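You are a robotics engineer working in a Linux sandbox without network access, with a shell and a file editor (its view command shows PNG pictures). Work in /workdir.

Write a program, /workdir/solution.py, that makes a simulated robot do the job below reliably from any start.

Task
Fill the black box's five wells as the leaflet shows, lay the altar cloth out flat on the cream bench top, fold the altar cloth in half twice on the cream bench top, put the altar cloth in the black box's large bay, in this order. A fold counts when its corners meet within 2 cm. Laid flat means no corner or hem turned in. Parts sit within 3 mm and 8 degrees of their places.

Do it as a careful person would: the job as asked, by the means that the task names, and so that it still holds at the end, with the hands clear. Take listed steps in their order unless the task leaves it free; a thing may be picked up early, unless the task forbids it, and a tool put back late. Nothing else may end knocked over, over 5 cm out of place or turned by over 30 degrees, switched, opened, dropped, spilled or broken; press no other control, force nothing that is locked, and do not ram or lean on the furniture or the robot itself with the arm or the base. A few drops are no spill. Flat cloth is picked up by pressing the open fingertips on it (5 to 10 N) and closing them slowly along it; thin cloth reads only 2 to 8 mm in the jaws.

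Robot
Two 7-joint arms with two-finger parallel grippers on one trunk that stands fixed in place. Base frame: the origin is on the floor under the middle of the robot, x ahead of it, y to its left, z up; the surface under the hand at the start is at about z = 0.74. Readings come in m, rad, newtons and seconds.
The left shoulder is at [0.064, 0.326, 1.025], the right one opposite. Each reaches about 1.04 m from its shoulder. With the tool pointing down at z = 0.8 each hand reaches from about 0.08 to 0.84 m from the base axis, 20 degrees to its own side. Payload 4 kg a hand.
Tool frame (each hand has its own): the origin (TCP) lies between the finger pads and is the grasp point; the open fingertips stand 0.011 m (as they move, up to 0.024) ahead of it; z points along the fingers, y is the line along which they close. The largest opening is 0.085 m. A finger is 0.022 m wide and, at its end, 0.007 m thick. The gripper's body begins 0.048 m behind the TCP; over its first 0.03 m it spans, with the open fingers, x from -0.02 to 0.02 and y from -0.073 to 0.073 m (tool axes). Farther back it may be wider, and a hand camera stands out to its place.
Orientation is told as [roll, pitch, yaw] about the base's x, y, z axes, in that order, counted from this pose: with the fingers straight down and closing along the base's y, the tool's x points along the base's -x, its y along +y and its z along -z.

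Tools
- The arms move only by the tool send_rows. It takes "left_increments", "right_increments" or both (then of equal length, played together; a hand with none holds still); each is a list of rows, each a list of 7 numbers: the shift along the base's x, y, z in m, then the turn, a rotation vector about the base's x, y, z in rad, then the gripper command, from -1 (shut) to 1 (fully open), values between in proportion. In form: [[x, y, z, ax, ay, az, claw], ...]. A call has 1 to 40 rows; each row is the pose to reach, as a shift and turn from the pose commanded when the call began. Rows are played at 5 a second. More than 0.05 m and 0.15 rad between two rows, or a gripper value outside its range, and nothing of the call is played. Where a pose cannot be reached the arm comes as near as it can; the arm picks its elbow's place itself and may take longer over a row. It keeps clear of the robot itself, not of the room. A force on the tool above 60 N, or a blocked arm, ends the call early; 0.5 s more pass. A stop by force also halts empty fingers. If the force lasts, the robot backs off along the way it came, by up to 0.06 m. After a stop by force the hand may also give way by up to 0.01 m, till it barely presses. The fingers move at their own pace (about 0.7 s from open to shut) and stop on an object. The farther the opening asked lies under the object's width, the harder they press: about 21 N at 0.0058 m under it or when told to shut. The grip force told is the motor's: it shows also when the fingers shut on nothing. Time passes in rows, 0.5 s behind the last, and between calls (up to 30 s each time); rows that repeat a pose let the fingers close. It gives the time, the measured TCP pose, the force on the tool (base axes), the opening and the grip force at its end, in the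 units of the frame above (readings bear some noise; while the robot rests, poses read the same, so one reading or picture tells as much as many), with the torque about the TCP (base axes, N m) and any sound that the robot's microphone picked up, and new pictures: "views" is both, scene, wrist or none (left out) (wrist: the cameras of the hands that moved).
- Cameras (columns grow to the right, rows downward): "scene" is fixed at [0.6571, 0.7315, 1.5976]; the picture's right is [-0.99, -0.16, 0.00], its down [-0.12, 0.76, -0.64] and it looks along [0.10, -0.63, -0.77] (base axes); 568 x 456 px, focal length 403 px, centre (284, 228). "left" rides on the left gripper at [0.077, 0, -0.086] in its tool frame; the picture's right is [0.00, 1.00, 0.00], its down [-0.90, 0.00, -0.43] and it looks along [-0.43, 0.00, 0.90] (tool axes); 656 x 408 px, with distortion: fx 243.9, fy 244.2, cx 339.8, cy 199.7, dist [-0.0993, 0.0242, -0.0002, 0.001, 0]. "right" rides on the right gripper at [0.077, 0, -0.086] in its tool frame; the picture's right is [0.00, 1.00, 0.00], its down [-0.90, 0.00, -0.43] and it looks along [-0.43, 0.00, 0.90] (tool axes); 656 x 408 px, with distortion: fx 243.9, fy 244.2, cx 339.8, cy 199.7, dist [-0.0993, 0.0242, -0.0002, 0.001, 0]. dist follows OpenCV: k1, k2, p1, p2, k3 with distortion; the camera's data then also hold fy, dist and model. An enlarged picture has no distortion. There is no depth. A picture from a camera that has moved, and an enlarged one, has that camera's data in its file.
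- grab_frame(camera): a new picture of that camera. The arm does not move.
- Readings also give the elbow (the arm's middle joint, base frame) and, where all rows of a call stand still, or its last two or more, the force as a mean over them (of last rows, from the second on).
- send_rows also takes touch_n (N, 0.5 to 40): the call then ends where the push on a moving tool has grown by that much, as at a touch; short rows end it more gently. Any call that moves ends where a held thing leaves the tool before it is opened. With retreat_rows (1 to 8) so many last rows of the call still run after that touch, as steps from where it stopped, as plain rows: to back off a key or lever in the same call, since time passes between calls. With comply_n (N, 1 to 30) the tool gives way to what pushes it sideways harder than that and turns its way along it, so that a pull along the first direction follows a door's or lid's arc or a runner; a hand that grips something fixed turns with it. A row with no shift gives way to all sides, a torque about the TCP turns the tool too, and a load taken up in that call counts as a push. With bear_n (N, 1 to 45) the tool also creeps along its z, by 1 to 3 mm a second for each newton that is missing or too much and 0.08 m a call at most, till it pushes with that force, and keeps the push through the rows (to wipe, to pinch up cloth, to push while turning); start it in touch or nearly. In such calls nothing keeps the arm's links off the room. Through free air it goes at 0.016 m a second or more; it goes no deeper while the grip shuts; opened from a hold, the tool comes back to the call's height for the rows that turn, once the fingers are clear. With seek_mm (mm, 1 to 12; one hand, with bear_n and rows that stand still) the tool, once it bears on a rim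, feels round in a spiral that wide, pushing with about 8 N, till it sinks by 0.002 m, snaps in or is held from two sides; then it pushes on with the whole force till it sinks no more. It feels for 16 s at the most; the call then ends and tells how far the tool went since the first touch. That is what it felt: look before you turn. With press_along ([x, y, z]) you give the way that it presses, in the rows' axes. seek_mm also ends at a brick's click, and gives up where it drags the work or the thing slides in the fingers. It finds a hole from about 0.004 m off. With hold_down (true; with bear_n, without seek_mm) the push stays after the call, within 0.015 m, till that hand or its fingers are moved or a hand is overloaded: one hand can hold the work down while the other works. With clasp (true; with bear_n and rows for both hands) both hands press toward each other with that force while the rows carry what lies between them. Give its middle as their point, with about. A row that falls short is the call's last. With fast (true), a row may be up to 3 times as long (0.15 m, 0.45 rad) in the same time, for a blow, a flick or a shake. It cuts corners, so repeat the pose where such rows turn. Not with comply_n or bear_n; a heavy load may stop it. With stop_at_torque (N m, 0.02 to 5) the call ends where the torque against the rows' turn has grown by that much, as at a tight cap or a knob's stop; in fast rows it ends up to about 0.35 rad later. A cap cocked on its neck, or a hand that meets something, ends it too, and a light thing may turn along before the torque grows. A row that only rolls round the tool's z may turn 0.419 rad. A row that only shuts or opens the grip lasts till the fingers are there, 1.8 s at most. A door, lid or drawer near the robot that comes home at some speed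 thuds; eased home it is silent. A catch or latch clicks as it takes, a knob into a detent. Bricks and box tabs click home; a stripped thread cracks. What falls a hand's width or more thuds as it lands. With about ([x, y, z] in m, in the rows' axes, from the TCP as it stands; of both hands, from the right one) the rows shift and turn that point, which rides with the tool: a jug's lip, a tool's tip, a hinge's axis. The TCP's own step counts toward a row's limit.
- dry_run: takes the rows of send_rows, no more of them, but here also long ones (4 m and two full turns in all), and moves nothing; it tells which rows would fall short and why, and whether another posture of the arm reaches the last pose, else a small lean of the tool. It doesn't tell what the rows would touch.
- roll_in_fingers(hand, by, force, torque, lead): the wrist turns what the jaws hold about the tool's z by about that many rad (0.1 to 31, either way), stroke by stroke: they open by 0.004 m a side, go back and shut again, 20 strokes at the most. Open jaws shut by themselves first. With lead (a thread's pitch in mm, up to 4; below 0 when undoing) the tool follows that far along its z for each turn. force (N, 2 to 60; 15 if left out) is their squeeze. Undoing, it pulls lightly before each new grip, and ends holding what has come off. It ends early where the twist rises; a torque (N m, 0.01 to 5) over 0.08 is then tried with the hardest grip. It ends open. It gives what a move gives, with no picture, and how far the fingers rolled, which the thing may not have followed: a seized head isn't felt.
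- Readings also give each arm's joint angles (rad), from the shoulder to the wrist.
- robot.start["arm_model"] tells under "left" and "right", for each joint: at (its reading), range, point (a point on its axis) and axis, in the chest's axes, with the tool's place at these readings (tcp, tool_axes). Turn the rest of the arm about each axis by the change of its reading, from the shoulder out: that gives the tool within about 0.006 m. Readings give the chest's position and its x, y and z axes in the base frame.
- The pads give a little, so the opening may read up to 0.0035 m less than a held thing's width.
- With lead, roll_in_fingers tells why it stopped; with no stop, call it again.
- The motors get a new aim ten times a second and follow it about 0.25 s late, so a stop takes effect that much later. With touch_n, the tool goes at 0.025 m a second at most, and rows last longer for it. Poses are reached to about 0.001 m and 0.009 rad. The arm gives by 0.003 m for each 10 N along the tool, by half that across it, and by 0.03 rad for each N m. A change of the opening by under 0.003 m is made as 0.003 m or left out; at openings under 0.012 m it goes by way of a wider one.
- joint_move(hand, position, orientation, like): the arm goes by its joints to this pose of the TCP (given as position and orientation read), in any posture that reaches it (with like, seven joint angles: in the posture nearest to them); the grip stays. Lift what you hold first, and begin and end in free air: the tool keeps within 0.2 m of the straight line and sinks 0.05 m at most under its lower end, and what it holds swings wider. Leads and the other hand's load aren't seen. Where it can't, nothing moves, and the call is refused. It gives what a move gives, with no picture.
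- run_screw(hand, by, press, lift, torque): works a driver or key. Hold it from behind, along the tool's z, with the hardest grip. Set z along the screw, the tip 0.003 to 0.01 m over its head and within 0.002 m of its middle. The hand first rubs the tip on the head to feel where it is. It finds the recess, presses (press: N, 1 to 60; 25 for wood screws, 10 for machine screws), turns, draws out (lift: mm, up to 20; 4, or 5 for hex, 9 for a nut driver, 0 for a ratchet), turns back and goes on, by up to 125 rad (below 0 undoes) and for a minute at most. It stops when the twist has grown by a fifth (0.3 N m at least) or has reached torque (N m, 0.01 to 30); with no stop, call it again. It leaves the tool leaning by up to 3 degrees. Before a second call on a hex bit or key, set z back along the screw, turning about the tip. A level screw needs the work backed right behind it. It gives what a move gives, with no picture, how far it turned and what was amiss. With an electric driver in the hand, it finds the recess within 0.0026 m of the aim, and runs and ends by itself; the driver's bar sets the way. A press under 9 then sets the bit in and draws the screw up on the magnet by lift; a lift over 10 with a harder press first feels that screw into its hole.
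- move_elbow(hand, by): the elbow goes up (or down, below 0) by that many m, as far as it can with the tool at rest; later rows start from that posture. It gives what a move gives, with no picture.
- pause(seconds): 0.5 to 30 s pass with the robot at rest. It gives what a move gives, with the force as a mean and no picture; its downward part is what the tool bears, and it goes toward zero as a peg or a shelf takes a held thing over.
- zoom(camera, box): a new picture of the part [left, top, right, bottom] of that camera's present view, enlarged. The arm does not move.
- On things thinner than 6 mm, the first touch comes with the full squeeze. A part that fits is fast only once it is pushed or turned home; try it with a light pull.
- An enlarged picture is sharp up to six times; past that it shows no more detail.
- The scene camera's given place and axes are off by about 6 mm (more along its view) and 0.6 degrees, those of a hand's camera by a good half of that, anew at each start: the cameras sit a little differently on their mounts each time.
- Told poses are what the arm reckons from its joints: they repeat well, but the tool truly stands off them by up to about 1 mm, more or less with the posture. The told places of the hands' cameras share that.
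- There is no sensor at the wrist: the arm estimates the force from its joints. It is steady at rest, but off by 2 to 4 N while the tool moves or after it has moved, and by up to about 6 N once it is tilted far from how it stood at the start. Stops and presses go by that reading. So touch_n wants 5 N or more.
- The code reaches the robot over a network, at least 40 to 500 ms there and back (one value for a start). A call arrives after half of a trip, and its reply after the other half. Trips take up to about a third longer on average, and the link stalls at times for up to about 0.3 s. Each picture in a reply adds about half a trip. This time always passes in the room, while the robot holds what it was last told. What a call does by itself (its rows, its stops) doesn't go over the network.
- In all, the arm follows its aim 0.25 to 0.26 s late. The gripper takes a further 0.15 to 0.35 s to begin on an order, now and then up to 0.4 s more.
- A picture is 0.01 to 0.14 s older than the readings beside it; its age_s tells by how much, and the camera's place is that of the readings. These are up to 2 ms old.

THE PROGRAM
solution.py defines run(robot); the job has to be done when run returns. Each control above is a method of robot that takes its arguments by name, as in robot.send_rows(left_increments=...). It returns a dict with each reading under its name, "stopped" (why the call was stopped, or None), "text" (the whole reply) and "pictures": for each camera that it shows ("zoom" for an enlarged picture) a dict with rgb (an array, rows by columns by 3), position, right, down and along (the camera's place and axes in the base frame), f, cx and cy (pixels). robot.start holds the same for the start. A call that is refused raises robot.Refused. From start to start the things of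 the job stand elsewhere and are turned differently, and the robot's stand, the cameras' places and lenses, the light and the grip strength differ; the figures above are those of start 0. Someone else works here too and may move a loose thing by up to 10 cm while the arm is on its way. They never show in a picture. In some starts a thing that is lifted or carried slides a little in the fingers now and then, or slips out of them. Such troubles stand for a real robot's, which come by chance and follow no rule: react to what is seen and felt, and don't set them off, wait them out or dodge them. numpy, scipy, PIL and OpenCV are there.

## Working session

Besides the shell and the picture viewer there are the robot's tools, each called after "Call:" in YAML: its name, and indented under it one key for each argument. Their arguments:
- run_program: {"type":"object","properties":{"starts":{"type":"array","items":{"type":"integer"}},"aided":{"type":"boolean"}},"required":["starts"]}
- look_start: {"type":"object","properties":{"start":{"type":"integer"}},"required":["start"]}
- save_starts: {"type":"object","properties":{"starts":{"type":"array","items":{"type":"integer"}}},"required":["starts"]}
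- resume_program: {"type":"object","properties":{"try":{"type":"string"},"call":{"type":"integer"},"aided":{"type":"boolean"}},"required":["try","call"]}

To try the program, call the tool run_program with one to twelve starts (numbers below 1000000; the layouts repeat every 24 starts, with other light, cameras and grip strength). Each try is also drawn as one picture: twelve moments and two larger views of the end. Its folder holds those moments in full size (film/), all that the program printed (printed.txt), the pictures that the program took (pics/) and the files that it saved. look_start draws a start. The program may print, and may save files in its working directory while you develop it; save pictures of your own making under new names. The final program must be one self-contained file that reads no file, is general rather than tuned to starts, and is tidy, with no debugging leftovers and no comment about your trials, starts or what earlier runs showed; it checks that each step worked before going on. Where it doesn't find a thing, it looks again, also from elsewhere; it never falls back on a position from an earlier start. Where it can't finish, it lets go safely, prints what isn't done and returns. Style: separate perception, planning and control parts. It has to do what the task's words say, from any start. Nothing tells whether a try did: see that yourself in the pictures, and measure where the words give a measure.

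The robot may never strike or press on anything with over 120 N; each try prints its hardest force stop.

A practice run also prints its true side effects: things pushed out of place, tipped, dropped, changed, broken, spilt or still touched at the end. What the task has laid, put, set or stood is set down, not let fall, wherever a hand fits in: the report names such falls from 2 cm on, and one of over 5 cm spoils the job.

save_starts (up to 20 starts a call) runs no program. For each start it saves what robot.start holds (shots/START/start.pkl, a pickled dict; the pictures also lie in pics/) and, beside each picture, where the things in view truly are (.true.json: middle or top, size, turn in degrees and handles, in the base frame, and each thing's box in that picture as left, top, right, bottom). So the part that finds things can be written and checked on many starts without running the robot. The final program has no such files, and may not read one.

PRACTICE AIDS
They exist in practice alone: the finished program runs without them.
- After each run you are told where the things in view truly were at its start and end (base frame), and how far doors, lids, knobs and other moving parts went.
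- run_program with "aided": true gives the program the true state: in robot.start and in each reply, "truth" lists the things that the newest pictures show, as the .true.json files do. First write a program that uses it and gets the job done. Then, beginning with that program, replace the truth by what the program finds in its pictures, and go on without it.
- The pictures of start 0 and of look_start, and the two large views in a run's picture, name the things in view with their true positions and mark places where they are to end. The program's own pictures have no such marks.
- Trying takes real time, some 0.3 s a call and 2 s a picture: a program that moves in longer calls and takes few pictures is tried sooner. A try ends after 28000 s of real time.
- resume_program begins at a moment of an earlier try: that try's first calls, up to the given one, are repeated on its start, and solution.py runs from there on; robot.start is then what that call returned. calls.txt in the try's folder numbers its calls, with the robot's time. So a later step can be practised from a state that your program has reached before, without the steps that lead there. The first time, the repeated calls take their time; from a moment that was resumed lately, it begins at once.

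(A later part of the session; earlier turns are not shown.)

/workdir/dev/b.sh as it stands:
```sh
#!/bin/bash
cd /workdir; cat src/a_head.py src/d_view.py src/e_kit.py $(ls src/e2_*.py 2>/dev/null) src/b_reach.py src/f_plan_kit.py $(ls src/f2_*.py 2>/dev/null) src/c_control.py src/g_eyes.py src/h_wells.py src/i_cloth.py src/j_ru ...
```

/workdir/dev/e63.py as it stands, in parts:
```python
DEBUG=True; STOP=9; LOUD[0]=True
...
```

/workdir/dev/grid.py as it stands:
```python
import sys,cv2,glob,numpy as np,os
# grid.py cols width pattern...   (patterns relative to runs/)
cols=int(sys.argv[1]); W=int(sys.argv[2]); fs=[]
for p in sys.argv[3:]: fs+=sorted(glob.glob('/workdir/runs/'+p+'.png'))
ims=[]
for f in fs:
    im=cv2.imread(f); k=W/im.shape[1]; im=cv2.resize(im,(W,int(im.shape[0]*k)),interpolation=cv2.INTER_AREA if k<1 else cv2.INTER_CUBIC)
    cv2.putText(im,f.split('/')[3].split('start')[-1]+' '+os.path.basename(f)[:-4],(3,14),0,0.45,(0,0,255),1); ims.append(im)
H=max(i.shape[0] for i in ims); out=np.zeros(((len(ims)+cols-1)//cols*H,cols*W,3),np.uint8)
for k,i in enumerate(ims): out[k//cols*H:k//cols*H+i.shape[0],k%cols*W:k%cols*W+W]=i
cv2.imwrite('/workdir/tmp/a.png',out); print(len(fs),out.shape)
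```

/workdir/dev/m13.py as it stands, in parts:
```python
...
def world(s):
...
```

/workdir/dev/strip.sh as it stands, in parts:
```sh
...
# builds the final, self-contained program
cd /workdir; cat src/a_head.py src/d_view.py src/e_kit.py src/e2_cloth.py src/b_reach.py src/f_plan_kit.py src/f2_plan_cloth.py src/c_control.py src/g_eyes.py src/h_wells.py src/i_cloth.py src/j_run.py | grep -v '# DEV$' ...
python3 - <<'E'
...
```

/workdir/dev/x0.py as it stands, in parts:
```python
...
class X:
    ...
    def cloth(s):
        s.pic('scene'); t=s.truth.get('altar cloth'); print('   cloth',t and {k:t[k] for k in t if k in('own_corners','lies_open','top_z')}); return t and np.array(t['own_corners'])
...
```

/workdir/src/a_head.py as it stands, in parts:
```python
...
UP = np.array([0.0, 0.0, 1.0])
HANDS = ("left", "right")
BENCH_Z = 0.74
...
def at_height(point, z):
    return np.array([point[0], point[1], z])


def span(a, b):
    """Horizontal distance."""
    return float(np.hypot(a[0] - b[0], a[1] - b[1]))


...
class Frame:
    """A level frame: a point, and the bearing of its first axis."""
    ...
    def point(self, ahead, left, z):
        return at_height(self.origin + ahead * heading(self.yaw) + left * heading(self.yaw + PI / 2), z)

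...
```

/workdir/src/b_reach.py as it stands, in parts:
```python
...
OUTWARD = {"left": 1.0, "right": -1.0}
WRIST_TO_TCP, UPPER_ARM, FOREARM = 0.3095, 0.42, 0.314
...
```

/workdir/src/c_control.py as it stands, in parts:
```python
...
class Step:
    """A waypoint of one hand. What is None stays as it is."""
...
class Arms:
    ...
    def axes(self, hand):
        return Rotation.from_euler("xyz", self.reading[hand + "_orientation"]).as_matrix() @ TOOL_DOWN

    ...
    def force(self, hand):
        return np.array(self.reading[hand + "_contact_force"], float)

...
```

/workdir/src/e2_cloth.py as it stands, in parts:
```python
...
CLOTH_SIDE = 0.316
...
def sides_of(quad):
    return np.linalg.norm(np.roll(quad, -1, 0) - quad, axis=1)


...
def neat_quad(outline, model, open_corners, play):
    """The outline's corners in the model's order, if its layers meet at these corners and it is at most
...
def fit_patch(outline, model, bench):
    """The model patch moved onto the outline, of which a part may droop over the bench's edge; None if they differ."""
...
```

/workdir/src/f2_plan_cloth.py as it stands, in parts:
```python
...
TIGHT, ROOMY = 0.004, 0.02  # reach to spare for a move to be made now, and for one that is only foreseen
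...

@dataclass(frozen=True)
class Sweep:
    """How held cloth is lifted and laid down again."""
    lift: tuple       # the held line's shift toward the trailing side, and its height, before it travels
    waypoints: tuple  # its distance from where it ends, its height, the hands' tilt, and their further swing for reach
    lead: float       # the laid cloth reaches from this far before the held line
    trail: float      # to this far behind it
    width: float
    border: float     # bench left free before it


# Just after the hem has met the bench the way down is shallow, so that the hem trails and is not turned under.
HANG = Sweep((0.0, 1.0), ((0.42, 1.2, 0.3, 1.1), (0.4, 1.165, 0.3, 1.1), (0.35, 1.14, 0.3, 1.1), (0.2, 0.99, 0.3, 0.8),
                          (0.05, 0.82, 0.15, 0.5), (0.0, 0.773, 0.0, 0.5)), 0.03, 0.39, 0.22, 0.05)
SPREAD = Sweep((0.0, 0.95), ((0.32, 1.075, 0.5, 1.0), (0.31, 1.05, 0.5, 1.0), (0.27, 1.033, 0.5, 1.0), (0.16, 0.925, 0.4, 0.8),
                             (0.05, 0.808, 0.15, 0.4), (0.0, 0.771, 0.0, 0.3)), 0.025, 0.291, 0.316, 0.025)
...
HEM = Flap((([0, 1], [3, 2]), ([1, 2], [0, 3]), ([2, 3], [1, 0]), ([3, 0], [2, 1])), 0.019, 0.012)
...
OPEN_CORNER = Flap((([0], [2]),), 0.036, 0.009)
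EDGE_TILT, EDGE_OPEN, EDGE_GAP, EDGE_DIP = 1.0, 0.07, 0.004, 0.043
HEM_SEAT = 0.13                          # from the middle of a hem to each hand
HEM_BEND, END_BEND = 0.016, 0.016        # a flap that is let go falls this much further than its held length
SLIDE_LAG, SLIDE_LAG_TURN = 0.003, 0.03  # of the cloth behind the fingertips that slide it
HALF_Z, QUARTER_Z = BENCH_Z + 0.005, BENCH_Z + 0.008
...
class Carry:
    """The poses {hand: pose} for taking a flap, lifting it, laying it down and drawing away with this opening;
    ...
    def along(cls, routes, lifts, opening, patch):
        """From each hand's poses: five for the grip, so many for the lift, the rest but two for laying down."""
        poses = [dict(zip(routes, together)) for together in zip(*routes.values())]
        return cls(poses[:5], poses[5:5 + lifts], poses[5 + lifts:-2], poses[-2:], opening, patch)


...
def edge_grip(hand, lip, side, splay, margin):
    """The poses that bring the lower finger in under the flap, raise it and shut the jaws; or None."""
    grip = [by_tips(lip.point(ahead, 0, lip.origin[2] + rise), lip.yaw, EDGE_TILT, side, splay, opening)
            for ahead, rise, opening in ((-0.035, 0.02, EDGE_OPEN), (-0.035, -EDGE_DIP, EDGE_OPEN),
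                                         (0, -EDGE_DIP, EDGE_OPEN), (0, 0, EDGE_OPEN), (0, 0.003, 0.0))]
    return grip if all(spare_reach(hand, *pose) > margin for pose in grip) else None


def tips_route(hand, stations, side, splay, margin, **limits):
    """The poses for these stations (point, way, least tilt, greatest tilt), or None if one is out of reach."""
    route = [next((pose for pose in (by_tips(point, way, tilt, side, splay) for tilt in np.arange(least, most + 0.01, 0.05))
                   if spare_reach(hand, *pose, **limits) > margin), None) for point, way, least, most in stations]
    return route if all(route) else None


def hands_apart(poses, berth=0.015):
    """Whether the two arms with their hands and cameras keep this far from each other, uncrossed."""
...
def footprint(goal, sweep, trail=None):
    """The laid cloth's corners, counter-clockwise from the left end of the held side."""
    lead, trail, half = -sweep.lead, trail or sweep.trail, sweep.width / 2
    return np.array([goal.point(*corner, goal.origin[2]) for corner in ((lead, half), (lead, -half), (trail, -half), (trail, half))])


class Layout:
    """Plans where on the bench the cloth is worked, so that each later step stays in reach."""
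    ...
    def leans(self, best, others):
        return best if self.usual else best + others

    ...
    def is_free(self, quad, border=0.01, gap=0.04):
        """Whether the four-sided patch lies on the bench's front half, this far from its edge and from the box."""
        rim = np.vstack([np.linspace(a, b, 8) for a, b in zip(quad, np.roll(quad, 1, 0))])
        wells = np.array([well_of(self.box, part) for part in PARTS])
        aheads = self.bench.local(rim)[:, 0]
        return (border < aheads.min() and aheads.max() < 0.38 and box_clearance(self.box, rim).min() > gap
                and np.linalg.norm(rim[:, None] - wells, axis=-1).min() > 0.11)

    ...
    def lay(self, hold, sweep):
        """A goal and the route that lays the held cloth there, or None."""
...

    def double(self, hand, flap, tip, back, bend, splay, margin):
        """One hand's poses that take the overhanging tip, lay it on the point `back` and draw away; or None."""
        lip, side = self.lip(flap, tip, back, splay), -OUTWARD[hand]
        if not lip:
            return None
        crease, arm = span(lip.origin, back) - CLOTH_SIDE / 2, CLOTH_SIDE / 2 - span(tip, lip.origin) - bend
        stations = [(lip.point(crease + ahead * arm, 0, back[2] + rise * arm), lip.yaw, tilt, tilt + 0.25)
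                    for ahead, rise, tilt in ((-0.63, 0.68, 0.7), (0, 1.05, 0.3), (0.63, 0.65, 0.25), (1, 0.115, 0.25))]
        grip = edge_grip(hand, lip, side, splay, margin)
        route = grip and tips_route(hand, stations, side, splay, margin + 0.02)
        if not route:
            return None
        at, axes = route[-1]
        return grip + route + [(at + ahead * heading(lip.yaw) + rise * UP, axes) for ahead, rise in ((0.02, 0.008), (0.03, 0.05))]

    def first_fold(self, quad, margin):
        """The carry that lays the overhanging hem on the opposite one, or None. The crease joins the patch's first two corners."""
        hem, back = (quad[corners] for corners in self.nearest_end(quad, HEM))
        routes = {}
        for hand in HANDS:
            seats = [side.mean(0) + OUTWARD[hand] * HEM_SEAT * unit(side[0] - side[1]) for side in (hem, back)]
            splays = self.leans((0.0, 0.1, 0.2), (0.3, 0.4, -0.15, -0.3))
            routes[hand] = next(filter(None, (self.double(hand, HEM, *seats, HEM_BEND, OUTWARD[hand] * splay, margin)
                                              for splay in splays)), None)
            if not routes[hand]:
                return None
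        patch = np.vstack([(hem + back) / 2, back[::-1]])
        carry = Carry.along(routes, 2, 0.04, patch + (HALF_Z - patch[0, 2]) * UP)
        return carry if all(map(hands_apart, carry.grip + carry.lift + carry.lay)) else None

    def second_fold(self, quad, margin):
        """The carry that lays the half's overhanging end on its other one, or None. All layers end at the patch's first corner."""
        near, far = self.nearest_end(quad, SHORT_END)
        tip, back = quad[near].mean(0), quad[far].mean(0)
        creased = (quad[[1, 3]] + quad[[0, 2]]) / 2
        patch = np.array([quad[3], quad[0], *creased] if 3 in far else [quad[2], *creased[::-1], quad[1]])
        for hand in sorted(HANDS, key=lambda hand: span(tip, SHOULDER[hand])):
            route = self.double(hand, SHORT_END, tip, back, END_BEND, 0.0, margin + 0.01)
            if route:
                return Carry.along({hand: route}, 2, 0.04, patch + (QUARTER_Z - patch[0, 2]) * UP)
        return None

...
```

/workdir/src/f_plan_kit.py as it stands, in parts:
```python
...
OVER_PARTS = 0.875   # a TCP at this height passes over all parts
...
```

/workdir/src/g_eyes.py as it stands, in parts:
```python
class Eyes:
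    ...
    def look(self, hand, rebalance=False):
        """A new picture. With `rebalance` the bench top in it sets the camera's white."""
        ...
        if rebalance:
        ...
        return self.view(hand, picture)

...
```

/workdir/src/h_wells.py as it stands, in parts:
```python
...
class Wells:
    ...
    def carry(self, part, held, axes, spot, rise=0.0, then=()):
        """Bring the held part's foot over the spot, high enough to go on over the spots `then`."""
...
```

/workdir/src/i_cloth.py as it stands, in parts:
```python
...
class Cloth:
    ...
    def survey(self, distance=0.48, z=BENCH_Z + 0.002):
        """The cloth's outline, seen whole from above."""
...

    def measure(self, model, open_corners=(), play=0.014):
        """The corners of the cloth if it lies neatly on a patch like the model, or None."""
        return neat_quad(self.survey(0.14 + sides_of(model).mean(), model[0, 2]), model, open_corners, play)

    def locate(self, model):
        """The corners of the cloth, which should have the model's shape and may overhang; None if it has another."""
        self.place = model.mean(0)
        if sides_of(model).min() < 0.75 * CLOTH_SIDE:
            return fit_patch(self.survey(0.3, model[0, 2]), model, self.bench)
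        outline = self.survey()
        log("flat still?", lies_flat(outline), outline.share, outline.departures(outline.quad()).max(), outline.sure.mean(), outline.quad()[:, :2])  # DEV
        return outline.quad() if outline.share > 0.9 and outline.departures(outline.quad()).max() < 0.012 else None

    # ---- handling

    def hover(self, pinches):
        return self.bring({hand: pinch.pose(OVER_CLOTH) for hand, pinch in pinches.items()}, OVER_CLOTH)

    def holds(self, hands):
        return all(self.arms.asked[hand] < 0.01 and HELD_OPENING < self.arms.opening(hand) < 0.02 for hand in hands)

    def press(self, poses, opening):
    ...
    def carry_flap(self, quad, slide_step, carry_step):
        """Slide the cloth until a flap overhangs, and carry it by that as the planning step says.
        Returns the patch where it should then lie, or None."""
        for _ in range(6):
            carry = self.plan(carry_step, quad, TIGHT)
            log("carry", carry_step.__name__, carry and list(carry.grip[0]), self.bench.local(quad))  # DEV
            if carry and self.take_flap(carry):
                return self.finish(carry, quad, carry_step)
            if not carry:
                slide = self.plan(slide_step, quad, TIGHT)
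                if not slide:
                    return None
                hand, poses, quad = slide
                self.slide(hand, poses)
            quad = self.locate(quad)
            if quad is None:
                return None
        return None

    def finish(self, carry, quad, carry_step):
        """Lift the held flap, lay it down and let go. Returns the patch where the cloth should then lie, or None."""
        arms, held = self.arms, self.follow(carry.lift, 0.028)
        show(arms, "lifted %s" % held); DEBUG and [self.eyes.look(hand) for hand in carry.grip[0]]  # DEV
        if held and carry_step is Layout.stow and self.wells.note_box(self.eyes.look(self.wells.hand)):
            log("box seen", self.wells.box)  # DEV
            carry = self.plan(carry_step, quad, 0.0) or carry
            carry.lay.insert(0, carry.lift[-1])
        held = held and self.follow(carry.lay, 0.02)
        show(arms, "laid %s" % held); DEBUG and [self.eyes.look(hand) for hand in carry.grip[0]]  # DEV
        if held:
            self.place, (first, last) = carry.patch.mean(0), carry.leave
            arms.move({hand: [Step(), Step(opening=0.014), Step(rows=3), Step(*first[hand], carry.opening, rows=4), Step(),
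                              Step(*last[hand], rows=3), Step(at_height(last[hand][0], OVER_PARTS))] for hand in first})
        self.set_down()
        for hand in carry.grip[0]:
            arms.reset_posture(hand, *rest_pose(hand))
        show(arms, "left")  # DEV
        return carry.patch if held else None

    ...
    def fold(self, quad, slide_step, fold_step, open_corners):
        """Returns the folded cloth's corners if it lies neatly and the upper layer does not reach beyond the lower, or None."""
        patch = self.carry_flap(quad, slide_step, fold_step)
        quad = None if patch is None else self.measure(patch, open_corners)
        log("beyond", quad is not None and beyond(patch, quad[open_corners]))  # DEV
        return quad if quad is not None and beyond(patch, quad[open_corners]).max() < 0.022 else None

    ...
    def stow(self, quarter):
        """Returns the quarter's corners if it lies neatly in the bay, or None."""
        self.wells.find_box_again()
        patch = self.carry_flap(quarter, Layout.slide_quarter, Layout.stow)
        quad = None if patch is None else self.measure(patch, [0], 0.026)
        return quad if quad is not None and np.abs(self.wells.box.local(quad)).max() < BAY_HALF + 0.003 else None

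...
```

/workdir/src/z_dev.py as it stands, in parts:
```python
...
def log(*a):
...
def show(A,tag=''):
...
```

View /workdir/tmp/a.png

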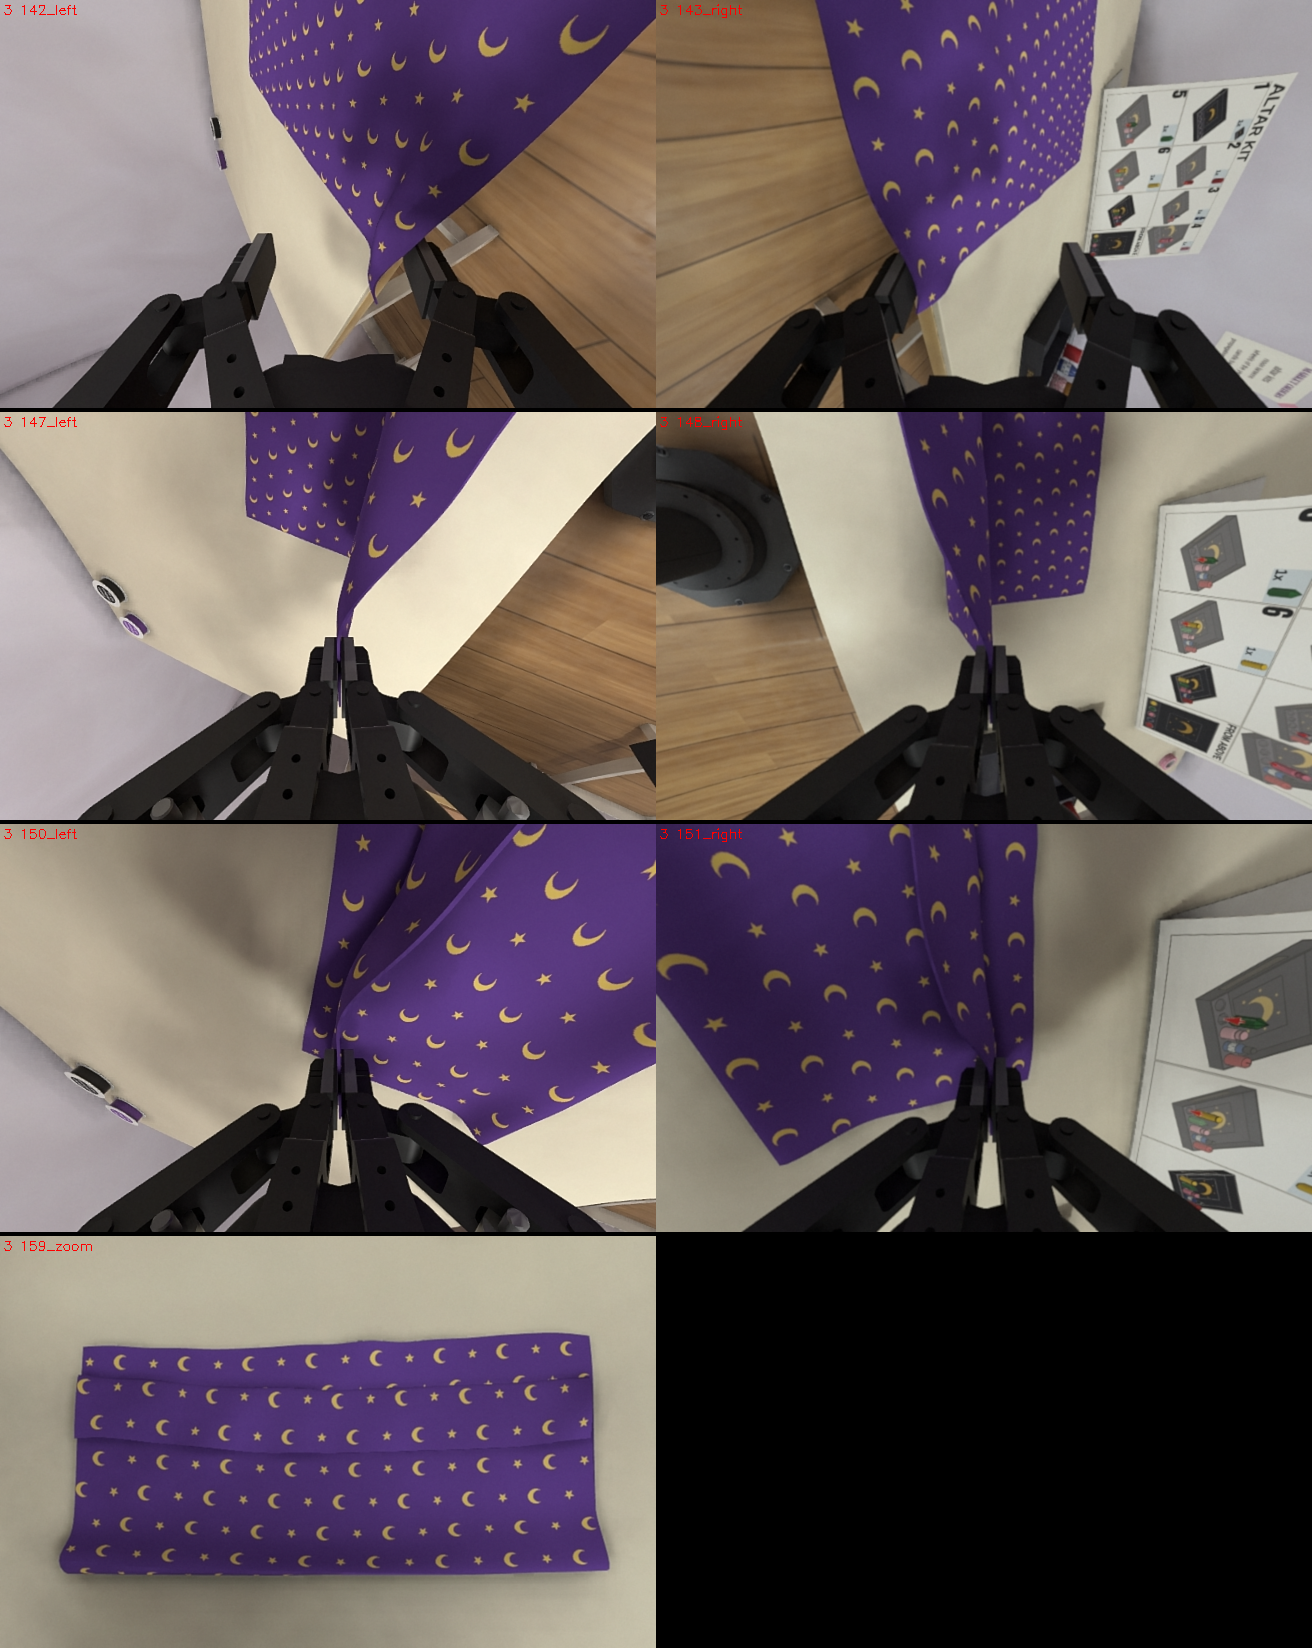

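```bash
cd /workdir; python3 - <<'E'
import re
p='src/f2_plan_cloth.py'; s=open(p).read()
old=s[s.index("    def double(self"):s.index("    def first_fold(self")]
new='''    def double(self, hand, flap, tip, back, lay, splay, margin):
        """One hand's poses that take the overhanging tip, lay it on the point `back` and draw away; or None."""
        lip, side = self.lip(flap, tip, back, splay), -OUTWARD[hand]
        if not lip:
            return None
        crease, arm = span(lip.origin, back) - CLOTH_SIDE / 2, CLOTH_SIDE / 2 - span(tip, lip.origin) - lay.bend
        arc = [(ahead * arm, rise * arm, tilt) for ahead, rise, tilt in ((-0.63, 0.68, 0.7), (0, 1.05, 0.3), (0.63, 0.65, 0.25))]
        arc += [(arm + ahead, rise, 0.25) for ahead, rise in lay.ending]
        stations = [(lip.point(crease + ahead, -side * lay.pull, back[2] + rise), lip.yaw, tilt, tilt + 0.35) for ahead, rise, tilt in arc]
        grip = edge_grip(hand, lip, side, splay, margin)
        route = grip and tips_route(hand, stations, side, splay, margin)
        return route and grip + route

'''
s=s.replace(old,new)
s=s.replace('''HEM_BEND, END_BEND = 0.016, 0.016        # a flap that is let go falls this much further than its held length
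''','')
s=s.replace('''EDGE_TILT, EDGE_OPEN''','''

@dataclass(frozen=True)
class Lay:
    """How a flap is laid on the rest of the cloth."""
    pull: float     # each hand draws outward by this much, to keep the hem taut
    bend: float     # let go, the flap falls this much further than its held length
    opening: float
    ending: tuple   # the fingertips' advance and height where they let go, and as they draw away


ONE_LAYER = Lay(0.004, 0.016, 0.014, ((0.0, 0.014), (0.037, 0.012), (0.037, 0.06)))
TWO_LAYERS = Lay(0.0, 0.016, 0.04, ((0.0, 0.014), (0.02, 0.022), (0.03, 0.064)))
EDGE_TILT, EDGE_OPEN''',1)
s=s.replace("*seats, HEM_BEND,","*seats, ONE_LAYER,").replace("Carry.along(routes, 2, 0.04,","Carry.along(routes, 2, ONE_LAYER.opening,")
s=s.replace("tip, back, END_BEND, 0.0, margin + 0.01)","tip, back, TWO_LAYERS, 0.0, margin + 0.01)").replace("Carry.along({hand: route}, 2, 0.04,","Carry.along({hand: route}, 2, TWO_LAYERS.opening,")
open(p,'w').write(s)
p='src/i_cloth.py'; s=open(p).read()
s=s.replace("Step(*last[hand], rows=3), Step(at_height(last[hand][0], OVER_PARTS))] for hand in first})","Step(*last[hand], rows=3), Step(last[hand][0] - 0.1 * last[hand][1][:, 2])] for hand in first})")
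s=s.replace('''show(arms, "lifted %s" % held);''','''show(arms, "lifted %s" % held); log([arms.force(h) for h in carry.grip[0]]);''')
s=s.replace('''show(arms, "laid %s" % held); DEBUG and [self.eyes.look(hand) for hand in carry.grip[0]]''','''show(arms, "laid %s" % held); log([arms.force(h) for h in carry.grip[0]]); DEBUG and [self.eyes.look(hand) for hand in carry.grip[0]]''')
open(p,'w').write(s)
E
grep -n "OVER_PARTS =" src/*; dev/b.sh e63
```

```text
src/f_plan_kit.py:9:OVER_PARTS = 0.875   # a TCP at this height passes over all parts
```

Call:
resume_program:
  try: "088_start3"
  call: 97
  aided: true

```text
start 3: the program ran to its end; ended at 241 s after 31 calls; force stops 0; side effects: none; picture: runs/093_start3/film.png
truly, at the start (base frame, m): altar kit box middle [0.769, -0.378, 0.757], turned -93.0 degrees; votive candle middle [0.592, -0.322, 0.769], turned -90.0 degrees; moon oil bottle middle [0.654, -0.118, 0.779], turned -130.0 degrees; rose salt jar middle [0.582, -0.438, 0.771], turned -107.0 degrees; jade point middle [0.616, -0.261, 0.776], turned -88.0 degrees; incense tube middle [0.617, -0.381, 0.772], turned -115.0 degrees; altar cloth middle [0.727, 0.349, 0.761], its own corners [[0.628, 0.423, 0.742], [0.646, 0.276, 0.741], [0.698, 0.228, 0.741], [0.849, 0.38, 0.741]], 33% lying open; cream bench top top [0.9, 0.05, 0.74], turned -180.0 degrees; black box's large bay top [0.77, -0.352, 0.744], turned 177.0 degrees
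truly, at the end (base frame, m): altar kit box middle [0.769, -0.377, 0.757], turned -93.0 degrees; votive candle middle [0.844, -0.487, 0.781], turned -90.0 degrees; moon oil bottle middle [0.802, -0.484, 0.791], turned -127.0 degrees; rose salt jar middle [0.761, -0.482, 0.783], turned -105.0 degrees; jade point middle [0.72, -0.48, 0.788], turned -63.0 degrees; incense tube middle [0.681, -0.477, 0.784], turned -115.0 degrees; altar cloth middle [0.775, 0.104, 0.742], its own corners [[0.868, 0.257, 0.743], [0.854, -0.054, 0.751], [0.844, -0.044, 0.741], [0.829, 0.261, 0.741]], 55% lying open; cream bench top top [0.9, 0.05, 0.74], turned -180.0 degrees; black box's large bay top [0.77, -0.351, 0.744], turned 177.0 degrees
[188.3] survey open 1.0 top 0.748 (554 315 1) (574 1 1) (884 14 1) (869 321 1) 315 447 315 310 435 307
[188.3] flat? True 0.97 dep 0.006 (867 319 m0.9) (556 312 m1.0) (576 0 m0.8) (885 17 m0.8)
[188.3] carry first_fold None [[0.0165, 0.3104], [0.0316, -0.0008], [0.3486, 0.0138], [0.3277, 0.3204]]
[200.5] slid left [0.0006, 0.0002, -0.0083] [1.2, 0.8, 6.8]
[201.5] slid open 0.98 top 0.748 (523 285 -16) (526 -28 -15) (828 -32 1) (827 273 1) 313 440 305 302 426 305
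[205.1] survey open 0.98 top 0.748 (522 285 -15) (526 -28 -15) (828 -32 1) (827 273 1) 313 441 306 302 426 305
[205.1] flat still? False 0.9367 0.0078 1.0 [[0.5188, -0.0308], [0.8317, -0.0317], [0.8268, 0.2737], [0.5233, 0.2814]]
[205.1] carry first_fold ['left', 'right'] [[-0.0212, -0.0308], [0.2917, -0.0317], [0.2868, 0.2737], [-0.0167, 0.2814]]
[216.7] flap [('left', 0.002, ([ 1. , -1.2,  4.8])), ('right', 0.002, ([ 3.8, -0.6,  3.8]))]
[216.7]  open 0.98 top 0.761 (509 277 13) (515 -26 21) (824 -35 1) (824 275 1) 303 444 315 310 432 310
[220.1] lifted True open 0.54 top 0.903 (657 279 163) (665 -31 155) (824 -35 1) (824 275 1) 310 391 233 221 378 310
[220.1] [([0.8, 0.3, 2.1]), ([1.5, 0.9, 0.5])]
[223.3] laid True open 0.47 top 0.782 (792 277 39) (791 -33 42) (826 -34 1) (826 274 1) 310 315 51 54 312 308
[223.3] [([ 0. , -2.1,  3.2]), ([1.4, 0.5, 0.4])]
[237.0] left open 0.55 top 0.76 (868 257 3) (854 -54 11) (844 -44 1) (829 261 1) 311 302 39 17 316 305
[240.5] survey open 0.55 top 0.76 (868 257 3) (854 -54 11) (844 -44 1) (829 261 1) 311 302 39 17 316 305
[240.5] neat? [0.3218, 0.1532, 0.3109, 0.175] 0.0047 gaps [0.0, 0.0, 0.0, 0.0] [[0.6905, 0.2645], [0.7045, -0.057], [0.8576, -0.0547], [0.8653, 0.2561]]
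[240.5] beyond False
```

```bash
cd /workdir; python3 dev/grid.py 2 500 '093_start3/pics/15[0189]*'
```

```text
4 (628, 1000, 3)
```

View /workdir/tmp/a.png

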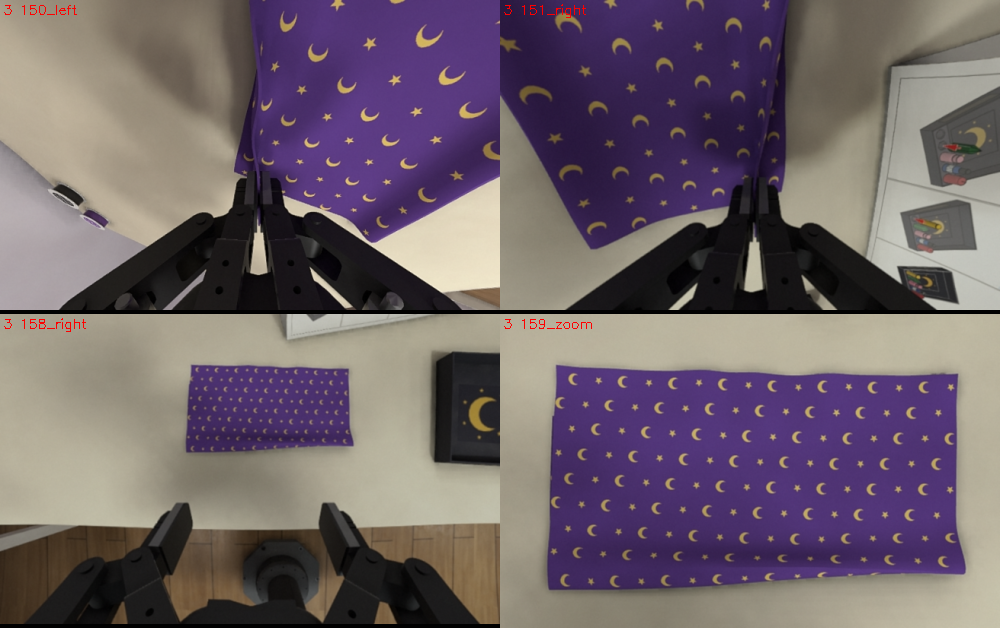

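```bash
cd /workdir; sed -i 's/^ONE_LAYER = .*/ONE_LAYER = Lay(0.004, 0.016, 0.05, ((0.0, 0.014), (0.034, 0.022), (0.04, 0.064)))/' src/f2_plan_cloth.py
sed -i 's/Step(\*first\[hand\], carry.opening, rows=4)/Step(*first[hand], carry.opening, rows=8)/' src/i_cloth.py; dev/b.sh e63
```

```text
(no output)
```

Call:
resume_program:
  try: "088_start3"
  call: 97
  aided: true

```text
start 3: the program ran to its end; ended at 223 s after 22 calls; force stops 0; side effects: none; picture: runs/094_start3/film.png
truly, at the start (base frame, m): altar kit box middle [0.769, -0.378, 0.757], turned -93.0 degrees; votive candle middle [0.592, -0.322, 0.769], turned -90.0 degrees; moon oil bottle middle [0.654, -0.118, 0.779], turned -130.0 degrees; rose salt jar middle [0.582, -0.438, 0.771], turned -107.0 degrees; jade point middle [0.616, -0.261, 0.776], turned -88.0 degrees; incense tube middle [0.617, -0.381, 0.772], turned -115.0 degrees; altar cloth middle [0.727, 0.349, 0.761], its own corners [[0.628, 0.423, 0.742], [0.646, 0.276, 0.741], [0.698, 0.228, 0.741], [0.849, 0.38, 0.741]], 33% lying open; cream bench top top [0.9, 0.05, 0.74], turned -180.0 degrees; black box's large bay top [0.77, -0.352, 0.744], turned 177.0 degrees
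truly, at the end (base frame, m): altar kit box middle [0.769, -0.377, 0.757], turned -93.0 degrees; votive candle middle [0.844, -0.487, 0.781], turned -90.0 degrees; moon oil bottle middle [0.802, -0.484, 0.791], turned -127.0 degrees; rose salt jar middle [0.761, -0.482, 0.783], turned -105.0 degrees; jade point middle [0.72, -0.48, 0.788], turned -63.0 degrees; incense tube middle [0.681, -0.477, 0.784], turned -115.0 degrees; altar cloth middle [0.662, 0.122, 0.738], its own corners [[0.527, 0.28, 0.705], [0.528, -0.033, 0.715], [0.819, -0.033, 0.741], [0.816, 0.272, 0.741]], 93% lying open; cream bench top top [0.9, 0.05, 0.74], turned -180.0 degrees; black box's large bay top [0.77, -0.351, 0.744], turned 177.0 degrees
[188.4] survey open 1.0 top 0.748 (554 315 1) (574 1 1) (884 14 1) (869 321 1) 315 447 315 310 435 307
[188.4] flat? True 0.97 dep 0.006 (866 319 m0.9) (556 313 m1.0) (576 1 m0.8) (885 17 m0.7)
[188.4] carry first_fold None [[0.0166, 0.3105], [0.0317, -0.0007], [0.3483, 0.014], [0.3275, 0.3208]]
[200.3] slid left [0.0014, -0.0001, -0.0077] [0.6, 2.1, 6.9]
[201.4] slid open 0.97 top 0.748 (523 283 -14) (527 -29 -14) (830 -33 1) (828 272 1) 312 441 306 303 426 305
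[205.7] survey open 0.97 top 0.748 (523 283 -14) (527 -29 -14) (830 -33 1) (828 272 1) 312 441 306 303 426 305
[205.7] flat still? False 0.9354 0.008 1.0 [[0.5238, 0.2787], [0.5194, -0.0324], [0.8327, -0.0327], [0.8264, 0.2719]]
[205.7] carry first_fold None [[-0.0162, 0.2787], [-0.0206, -0.0324], [0.2927, -0.0327], [0.2864, 0.2719]]
[216.6] slid left [0.0009, -0.0006, -0.007] [1.8, 0.4, 5.8]
[218.2] slid open 0.93 top 0.747 (527 280 -35) (528 -33 -25) (819 -33 1) (816 272 1) 313 430 291 292 420 305
[222.4] survey open 0.93 top 0.747 (527 280 -35) (528 -33 -25) (819 -33 1) (816 272 1) 313 430 291 292 420 305
[222.4] flat still? False 0.8938 0.0078 1.0 [[0.5208, -0.0352], [0.823, -0.0327], [0.8157, 0.2723], [0.5263, 0.278]]
[222.4] beyond False
```

Call:
resume_program:
  try: "088_start9"
  call: 128
  aided: true

```text
start 9: the program ran to its end; ended at 260 s after 14 calls; force stops 0; side effects: none; picture: runs/095_start9/film.png
truly, at the start (base frame, m): altar kit box middle [0.701, -0.363, 0.757], turned -89.0 degrees; votive candle middle [0.539, -0.362, 0.769], turned -97.0 degrees; moon oil bottle middle [0.569, -0.167, 0.779], turned -83.0 degrees; rose salt jar middle [0.67, -0.577, 0.771], turned -113.0 degrees; jade point middle [0.536, -0.31, 0.776], turned -61.0 degrees; incense tube middle [0.542, -0.476, 0.772], turned -73.0 degrees; altar cloth middle [0.677, 0.299, 0.761], its own corners [[0.578, 0.373, 0.742], [0.596, 0.225, 0.741], [0.648, 0.178, 0.741], [0.799, 0.33, 0.741]], 33% lying open; cream bench top top [0.85, 0.0, 0.74], turned 180.0 degrees; black box's large bay top [0.701, -0.337, 0.744], turned -179.0 degrees
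truly, at the end (base frame, m): altar kit box middle [0.702, -0.36, 0.757], turned -89.0 degrees; votive candle middle [0.785, -0.464, 0.781], turned -147.0 degrees; moon oil bottle middle [0.743, -0.465, 0.791], turned -83.0 degrees; incense tube middle [0.621, -0.465, 0.784], turned -73.0 degrees; altar cloth middle [0.621, 0.331, 0.741], its own corners [[0.47, 0.486, 0.72], [0.475, 0.178, 0.754], [0.778, 0.176, 0.741], [0.774, 0.487, 0.741]], 96% lying open; cream bench top top [0.85, 0.0, 0.74], turned 180.0 degrees
[241.0] survey open 0.99 top 0.754 (513 303 1) (521 -3 1) (832 -11 1) (826 303 1) 306 448 313 311 432 314
[241.0] flat? True 0.94 dep 0.006 (824 299 m0.9) (516 303 m1.0) (521 -0 m0.8) (825 -9 m0.8)
[241.0] carry first_fold None [[0.024, 0.0001], [0.3386, -0.0108], [0.3353, 0.3028], [0.0274, 0.3023]]
[254.0] slid left [0.0006, -0.0019, -0.0077] [0.4, -3.0, 5.5]
[255.1] slid open 0.96 top 0.756 (470 486 -20) (475 178 14) (778 176 1) (774 487 1) 310 437 305 303 430 311
[259.0] survey open 0.96 top 0.756 (470 486 -20) (475 178 14) (778 176 1) (774 487 1) 310 437 305 303 430 311
[259.0] flat still? False 0.9045 0.0067 1.0 [[0.4685, 0.1805], [0.7772, 0.1739], [0.7741, 0.4832], [0.4761, 0.4829]]
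[259.0] carry first_fold None [[-0.0215, 0.1805], [0.2872, 0.1739], [0.2841, 0.4832], [-0.0139, 0.4829]]
[259.0] beyond False
```

```bash
cd /workdir; cat > dev/m20.py <<'E'
from m13 import *
def flat_at(bench,left,over=0.026):
    return footprint(Frame(bench.point(SPREAD.lead-over,left,BENCH_Z),bench.yaw),SPREAD)
if __name__=='__main__':
  for s in map(int,sys.argv[1:]):
    bench,box,c=world(s)
    out=[]
    for usual in (True,False):
      for m in (TIGHT,TIGHT+0.008,ROOMY+0.008):
        L=Layout(bench,box,'right',usual)
        out.append(''.join('#' if L.first_fold(q,m) and L.is_free(q,-0.06,0.025) else '+' if L.first_fold(q,m) else '.' for l in np.arange(-0.3,0.5,0.02) for q in [flat_at(bench,l)]))
    print(s,bench.origin.round(2),round(bench.yaw,2)); print('\n'.join(out))
E
cd dev; sed -i "s#f'shots#f'/workdir/shots#" m13.py; python3 m20.py 3 9 14 22 16
```

```text
3 [0.54 0.   0.  ] 0.0
...........+.......#....................
........................................
........................................
........++++.......####.................
.........++.........##..................
........................................
9 [0.49 0.   0.  ] 0.0
........................................
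........................................
........................................
................................##......
........................................
........................................
14 [0.54 0.   0.  ] 0.0
...........+.......+....................
........................................
........................................
........++++.......++##.................
.........++.........+#..................
........................................
22 [0.54 0.   0.  ] 0.0
...........+.......#....................
........................................
........................................
........++++.......####.................
.........++.........##..................
........................................
16 [ 0.38 -0.38  0.  ] -0.79
........................................
........................................
........................................
........................................
........................................
........................................
```

```bash
cd /workdir; cat > dev/m21.py <<'E'
from m20 import *
for s in map(int,sys.argv[1:]):
    bench,box,c=world(s); L=Layout(bench,box,'right',True); print('start',s)
    ys=np.arange(-0.3,0.62,0.02); print('           ',''.join('|' if abs(y*10-round(y*10))<0.01 else ' ' for y in ys),'-0.3..0.6')
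    for splay in (-0.5,-0.3,-0.15,0,0.15,0.3,0.45,0.6):
        row=''
        for y in ys:
            tip,back=bench.point(-0.026,y,BENCH_Z),bench.point(0.29,y,BENCH_Z); lip=L.lip(HEM,tip,back,splay)
            row+='#' if L.double('left',HEM,tip,back,ONE_LAYER,splay,0.004) else 'g' if edge_grip('left',lip,-1,splay,0.004) else '.'
        print('left %5.2f '%splay,row)
    q=flat_at(bench,0); hem,back=q[[0,1]],q[[3,2]]
    for sl in (0,0.15,0.3,0.45,0.6):
        r=[]
        for sr in (-0.45,-0.3,-0.15,0,0.15,0.3):
            P={h:L.double(h,HEM,bench.point(-0.026,OUTWARD[h]*0.13,BENCH_Z),bench.point(0.29,OUTWARD[h]*0.13,BENCH_Z),ONE_LAYER,OUTWARD[h]*sp,-0.1) for h,sp in zip(HANDS,(sl,sr))}
            r.append(''.join('#' if hands_apart({'left':a,'right':b}) else '.' for a,b in zip(P['left'],P['right'])))
        print(sl,r)
E
cd dev; python3 m21.py 3 9
```

```text
start 3
            |    |    |    |    |    |    |    |    |    | -0.3..0.6
left -0.50  gggggg#############..............#####........
left -0.30  ggggggg#############................##########
left -0.15  ggggggggg#############.................#######
left  0.00  ggggggggggg############..................#####
left  0.15  ggggggggggggg############.................####
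left  0.30  ..gggggggggggggg############................##
left  0.45  ....ggggggggggggggg###########...............#
left  0.60  ......gggggggggggggggg###########............#
0 ['###########', '###########', '###########', '#.#########', '#.##.######', '#.##.######']
0.15 ['###########', '###########', '###########', '#.##.######', '#..#.######', '#..#.######']
0.3 ['###########', '###########', '###########', '#.##.######', '#..#.######', '...........']
0.45 ['###########', '###########', '###########', '#..#.######', '...........', '...........']
0.6 ['###########', '###########', '#.#########', '...#....###', '...........', '...........']
start 9
            |    |    |    |    |    |    |    |    |    | -0.3..0.6
left -0.50  ggg#############..............................
left -0.30  gggg##############.....................###....
left -0.15  gggggg#############......................#####
left  0.00  gggggggg#############......................###
left  0.15  gggggggggg#############......................#
left  0.30  .ggggggggggg#############.....................
left  0.45  ...gggggggggggg#############..................
left  0.60  .....ggggggggggggg############................
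0 ['###########', '###########', '...#.######', '.....######', '.....######', '.....######']
0.15 ['###########', '###########', '...#.######', '.....######', '.....######', '.....######']
0.3 ['###########', '###########', '#..#.######', '.....######', '.....######', '...........']
0.45 ['###########', '###########', '...#.######', '.....######', '...........', '...........']
0.6 ['###########', '###########', '...#.######', '........###', '...........', '...........']
```

```bash
cd /workdir; python3 - <<'E'
p='src/f2_plan_cloth.py'; s=open(p).read()
s=s.replace("splays = self.leans((0.0, 0.1, 0.2), (0.3, 0.4, -0.15, -0.3))","splays = self.leans((0.0, 0.1, 0.2, 0.3), (0.38, 0.45, -0.15, -0.3))")
s=s.replace('''        carry = Carry.along(routes, 2, ONE_LAYER.opening, patch + (HALF_Z - patch[0, 2]) * UP)
        return carry if all(map(hands_apart, carry.grip + carry.lift + carry.lay)) else None
''','''        wrists = [at - WRIST_TO_TCP * axes[:, 2] for (at, axes), *_ in routes.values()]
        return Carry.along(routes, 2, ONE_LAYER.opening, patch + (HALF_Z - patch[0, 2]) * UP) if span(*wrists) > 0.14 else None
''')
open(p,'w').write(s)
p='src/i_cloth.py'; s=open(p).read()
a=s.index("    def measure(self"); b=s.index("    # ---- handling")
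s=s[:a]+'''    def survey_patch(self, model):
        self.place = model.mean(0)
        return self.survey(0.14 + sides_of(model).mean(), model[0, 2])

'''+s[b:]
s=s.replace("quad = self.locate(quad)","quad = fit_patch(self.survey_patch(quad), quad, self.bench)")
s=s.replace("self.measure(patch, open_corners)","neat_quad(self.survey_patch(patch), patch, open_corners, 0.014)")
s=s.replace("self.measure(patch, [0], 0.026)","neat_quad(self.survey_patch(patch), patch, [0], 0.026)")
open(p,'w').write(s)
E
cd dev; python3 m20.py 3 9 14 22 16; cd ..; dev/b.sh e63
```

```text
3 [0.54 0.   0.  ] 0.0
..........+++########...................
..........+++########...................
............+######.....................
.......++++++###########................
........+++++##########.................
.........++++#########..................
9 [0.49 0.   0.  ] 0.0
............+######.....................
.............#####......................
..............###.......................
..........+++########...........##......
..........+++########...................
...........++#######....................
14 [0.54 0.   0.  ] 0.0
..........+++++++++++...................
..........+++++++++++...................
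............+++++++.....................
.......++++++++++++++###................
........+++++++++++++##.................
.........++++++++++++#..................
22 [0.54 0.   0.  ] 0.0
..........+++++++++##...................
..........+++++++++##...................
............+++++++.....................
.......++++++++++++#####................
........+++++++++++####.................
.........++++++++++###..................
16 [ 0.38 -0.38  0.  ] -0.79
........................................
........................................
........................................
........................................
........................................
........................................
```

Call:
resume_program:
  try: "088_start3"
  call: 97
  aided: true

```text
start 3: the program ran to its end; ended at 242 s after 31 calls; force stops 0; side effects: none; picture: runs/096_start3/film.png
truly, at the start (base frame, m): altar kit box middle [0.769, -0.378, 0.757], turned -93.0 degrees; votive candle middle [0.592, -0.322, 0.769], turned -90.0 degrees; moon oil bottle middle [0.654, -0.118, 0.779], turned -130.0 degrees; rose salt jar middle [0.582, -0.438, 0.771], turned -107.0 degrees; jade point middle [0.616, -0.261, 0.776], turned -88.0 degrees; incense tube middle [0.617, -0.381, 0.772], turned -115.0 degrees; altar cloth middle [0.727, 0.349, 0.761], its own corners [[0.628, 0.423, 0.742], [0.646, 0.276, 0.741], [0.698, 0.228, 0.741], [0.849, 0.38, 0.741]], 33% lying open; cream bench top top [0.9, 0.05, 0.74], turned -180.0 degrees; black box's large bay top [0.77, -0.352, 0.744], turned 177.0 degrees
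truly, at the end (base frame, m): altar kit box middle [0.769, -0.377, 0.757], turned -93.0 degrees; votive candle middle [0.844, -0.487, 0.781], turned -90.0 degrees; moon oil bottle middle [0.802, -0.484, 0.791], turned -127.0 degrees; rose salt jar middle [0.761, -0.482, 0.783], turned -105.0 degrees; jade point middle [0.72, -0.48, 0.788], turned -63.0 degrees; incense tube middle [0.681, -0.477, 0.784], turned -115.0 degrees; altar cloth middle [0.749, 0.081, 0.742], its own corners [[0.824, 0.239, 0.744], [0.818, -0.074, 0.751], [0.82, -0.077, 0.741], [0.824, 0.233, 0.741]], 52% lying open; cream bench top top [0.9, 0.05, 0.74], turned -180.0 degrees; black box's large bay top [0.77, -0.351, 0.744], turned 177.0 degrees
[188.3] survey open 1.0 top 0.748 (554 315 1) (574 1 1) (884 14 1) (869 321 1) 315 447 315 310 435 307
[188.3] flat? True 0.97 dep 0.006 (867 319 m0.9) (556 312 m1.0) (576 0 m0.8) (885 17 m0.8)
[188.3] carry first_fold None [[0.0165, 0.3104], [0.0316, -0.0008], [0.3486, 0.0138], [0.3277, 0.3204]]
[198.8] slid left [-0.0002, 0.0007, -0.0079] [0.2, 0.1, 5.9]
[199.8] slid open 0.97 top 0.748 (522 245 -16) (525 -68 -18) (825 -74 1) (826 232 1) 313 440 305 301 425 306
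[203.9] survey open 0.97 top 0.748 (523 245 -16) (525 -68 -18) (825 -74 1) (826 232 1) 313 440 304 301 425 306
[203.9] fit [0.6682, 0.0844, -0.0086] [0.0008, 0.0022, 0.003]
[203.9] carry first_fold ['left', 'right'] [[-0.0275, 0.2429], [-0.0302, -0.0686], [0.2871, -0.0721], [0.2837, 0.2352]]
[216.3] flap [('left', 0.0016, ([ 0.5, -1.7,  1.7])), ('right', 0.0016, ([ 2.9,  0.7, -0.1]))]
[216.3]  open 1.0 top 0.756 (511 236 14) (511 -66 16) (823 -77 1) (825 233 1) 302 442 314 313 434 310
[220.1] lifted True open 0.58 top 0.893 (656 237 153) (663 -73 151) (823 -77 1) (825 233 1) 310 387 227 219 377 310
[220.1] [([-0.6, -1. ,  2.2]), ([1.6, 1.3, 1.3])]
[223.3] laid True open 0.5 top 0.779 (780 235 39) (786 -73 35) (819 -77 1) (825 232 1) 308 317 59 48 309 309
[223.3] [([ 0.6, -2.1,  3. ]), ([1.5, 0.9, 0.8])]
[237.8] left open 0.52 top 0.752 (824 239 4) (818 -74 11) (820 -77 1) (824 233 1) 313 316 7 11 307 310
[241.1] survey open 0.52 top 0.752 (824 239 4) (818 -74 11) (820 -77 1) (824 233 1) 313 316 7 11 307 310
[241.1] neat? [0.3157, 0.1533, 0.3148, 0.154] 0.0028 gaps [0.0, 0.0, 0.0, 0.0] [[0.667, 0.2394], [0.6695, -0.0764], [0.8228, -0.0763], [0.821, 0.2384]]
[241.1] beyond [0.0043, 0.0031]
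```

Call:
resume_program:
  try: "088_start9"
  call: 128
  aided: true

```text
start 9: the program ran to its end; ended at 258 s after 14 calls; force stops 0; side effects: none; picture: runs/097_start9/film.png
truly, at the start (base frame, m): altar kit box middle [0.701, -0.363, 0.757], turned -89.0 degrees; votive candle middle [0.539, -0.362, 0.769], turned -97.0 degrees; moon oil bottle middle [0.569, -0.167, 0.779], turned -83.0 degrees; rose salt jar middle [0.67, -0.577, 0.771], turned -113.0 degrees; jade point middle [0.536, -0.31, 0.776], turned -61.0 degrees; incense tube middle [0.542, -0.476, 0.772], turned -73.0 degrees; altar cloth middle [0.677, 0.299, 0.761], its own corners [[0.578, 0.373, 0.742], [0.596, 0.225, 0.741], [0.648, 0.178, 0.741], [0.799, 0.33, 0.741]], 33% lying open; cream bench top top [0.85, 0.0, 0.74], turned 180.0 degrees; black box's large bay top [0.701, -0.337, 0.744], turned -179.0 degrees
truly, at the end (base frame, m): altar kit box middle [0.702, -0.36, 0.757], turned -89.0 degrees; votive candle middle [0.785, -0.464, 0.781], turned -147.0 degrees; moon oil bottle middle [0.743, -0.465, 0.791], turned -83.0 degrees; rose salt jar middle [0.701, -0.465, 0.783], turned -113.0 degrees; jade point middle [0.661, -0.465, 0.788], turned -60.0 degrees; incense tube middle [0.621, -0.465, 0.784], turned -73.0 degrees; altar cloth middle [0.624, 0.049, 0.742], its own corners [[0.476, 0.198, 0.726], [0.487, -0.102, 0.74], [0.792, -0.069, 0.741], [0.769, 0.201, 0.741]], 86% lying open; cream bench top top [0.85, 0.0, 0.74], turned 180.0 degrees; black box's large bay top [0.702, -0.334, 0.744], turned -179.0 degrees
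[241.1] survey open 0.99 top 0.754 (513 303 1) (521 -3 1) (832 -11 1) (826 303 1) 306 448 313 311 432 314
[241.1] flat? True 0.94 dep 0.006 (824 299 m1.0) (517 303 m1.0) (521 1 m0.8) (826 -9 m1.0)
[241.1] carry first_fold None [[0.0238, 0.0004], [0.3379, -0.0113], [0.3347, 0.3026], [0.0271, 0.3021]]
[251.9] slid left [0.0017, 0.0008, -0.0076] [0.3, 1.0, 5.8]
[253.0] slid open 0.86 top 0.761 (476 198 -14) (487 -102 0) (792 -69 1) (769 201 1) 301 414 293 307 414 271
[257.0] survey open 0.86 top 0.761 (476 198 -14) (487 -102 0) (792 -69 1) (769 201 1) 301 414 293 307 414 271
[257.0] fit [0.6181, 0.0672, 0.0832] [0.0048, 0.0342, 0.0377]
[257.0] beyond False
```

```bash
cd /workdir; python3 dev/grid.py 3 440 '097_start9/pics/*zoom' '095_start9/pics/*zoom' '096_start3/pics/*zoom'
```

```text
7 (828, 1320, 3)
```

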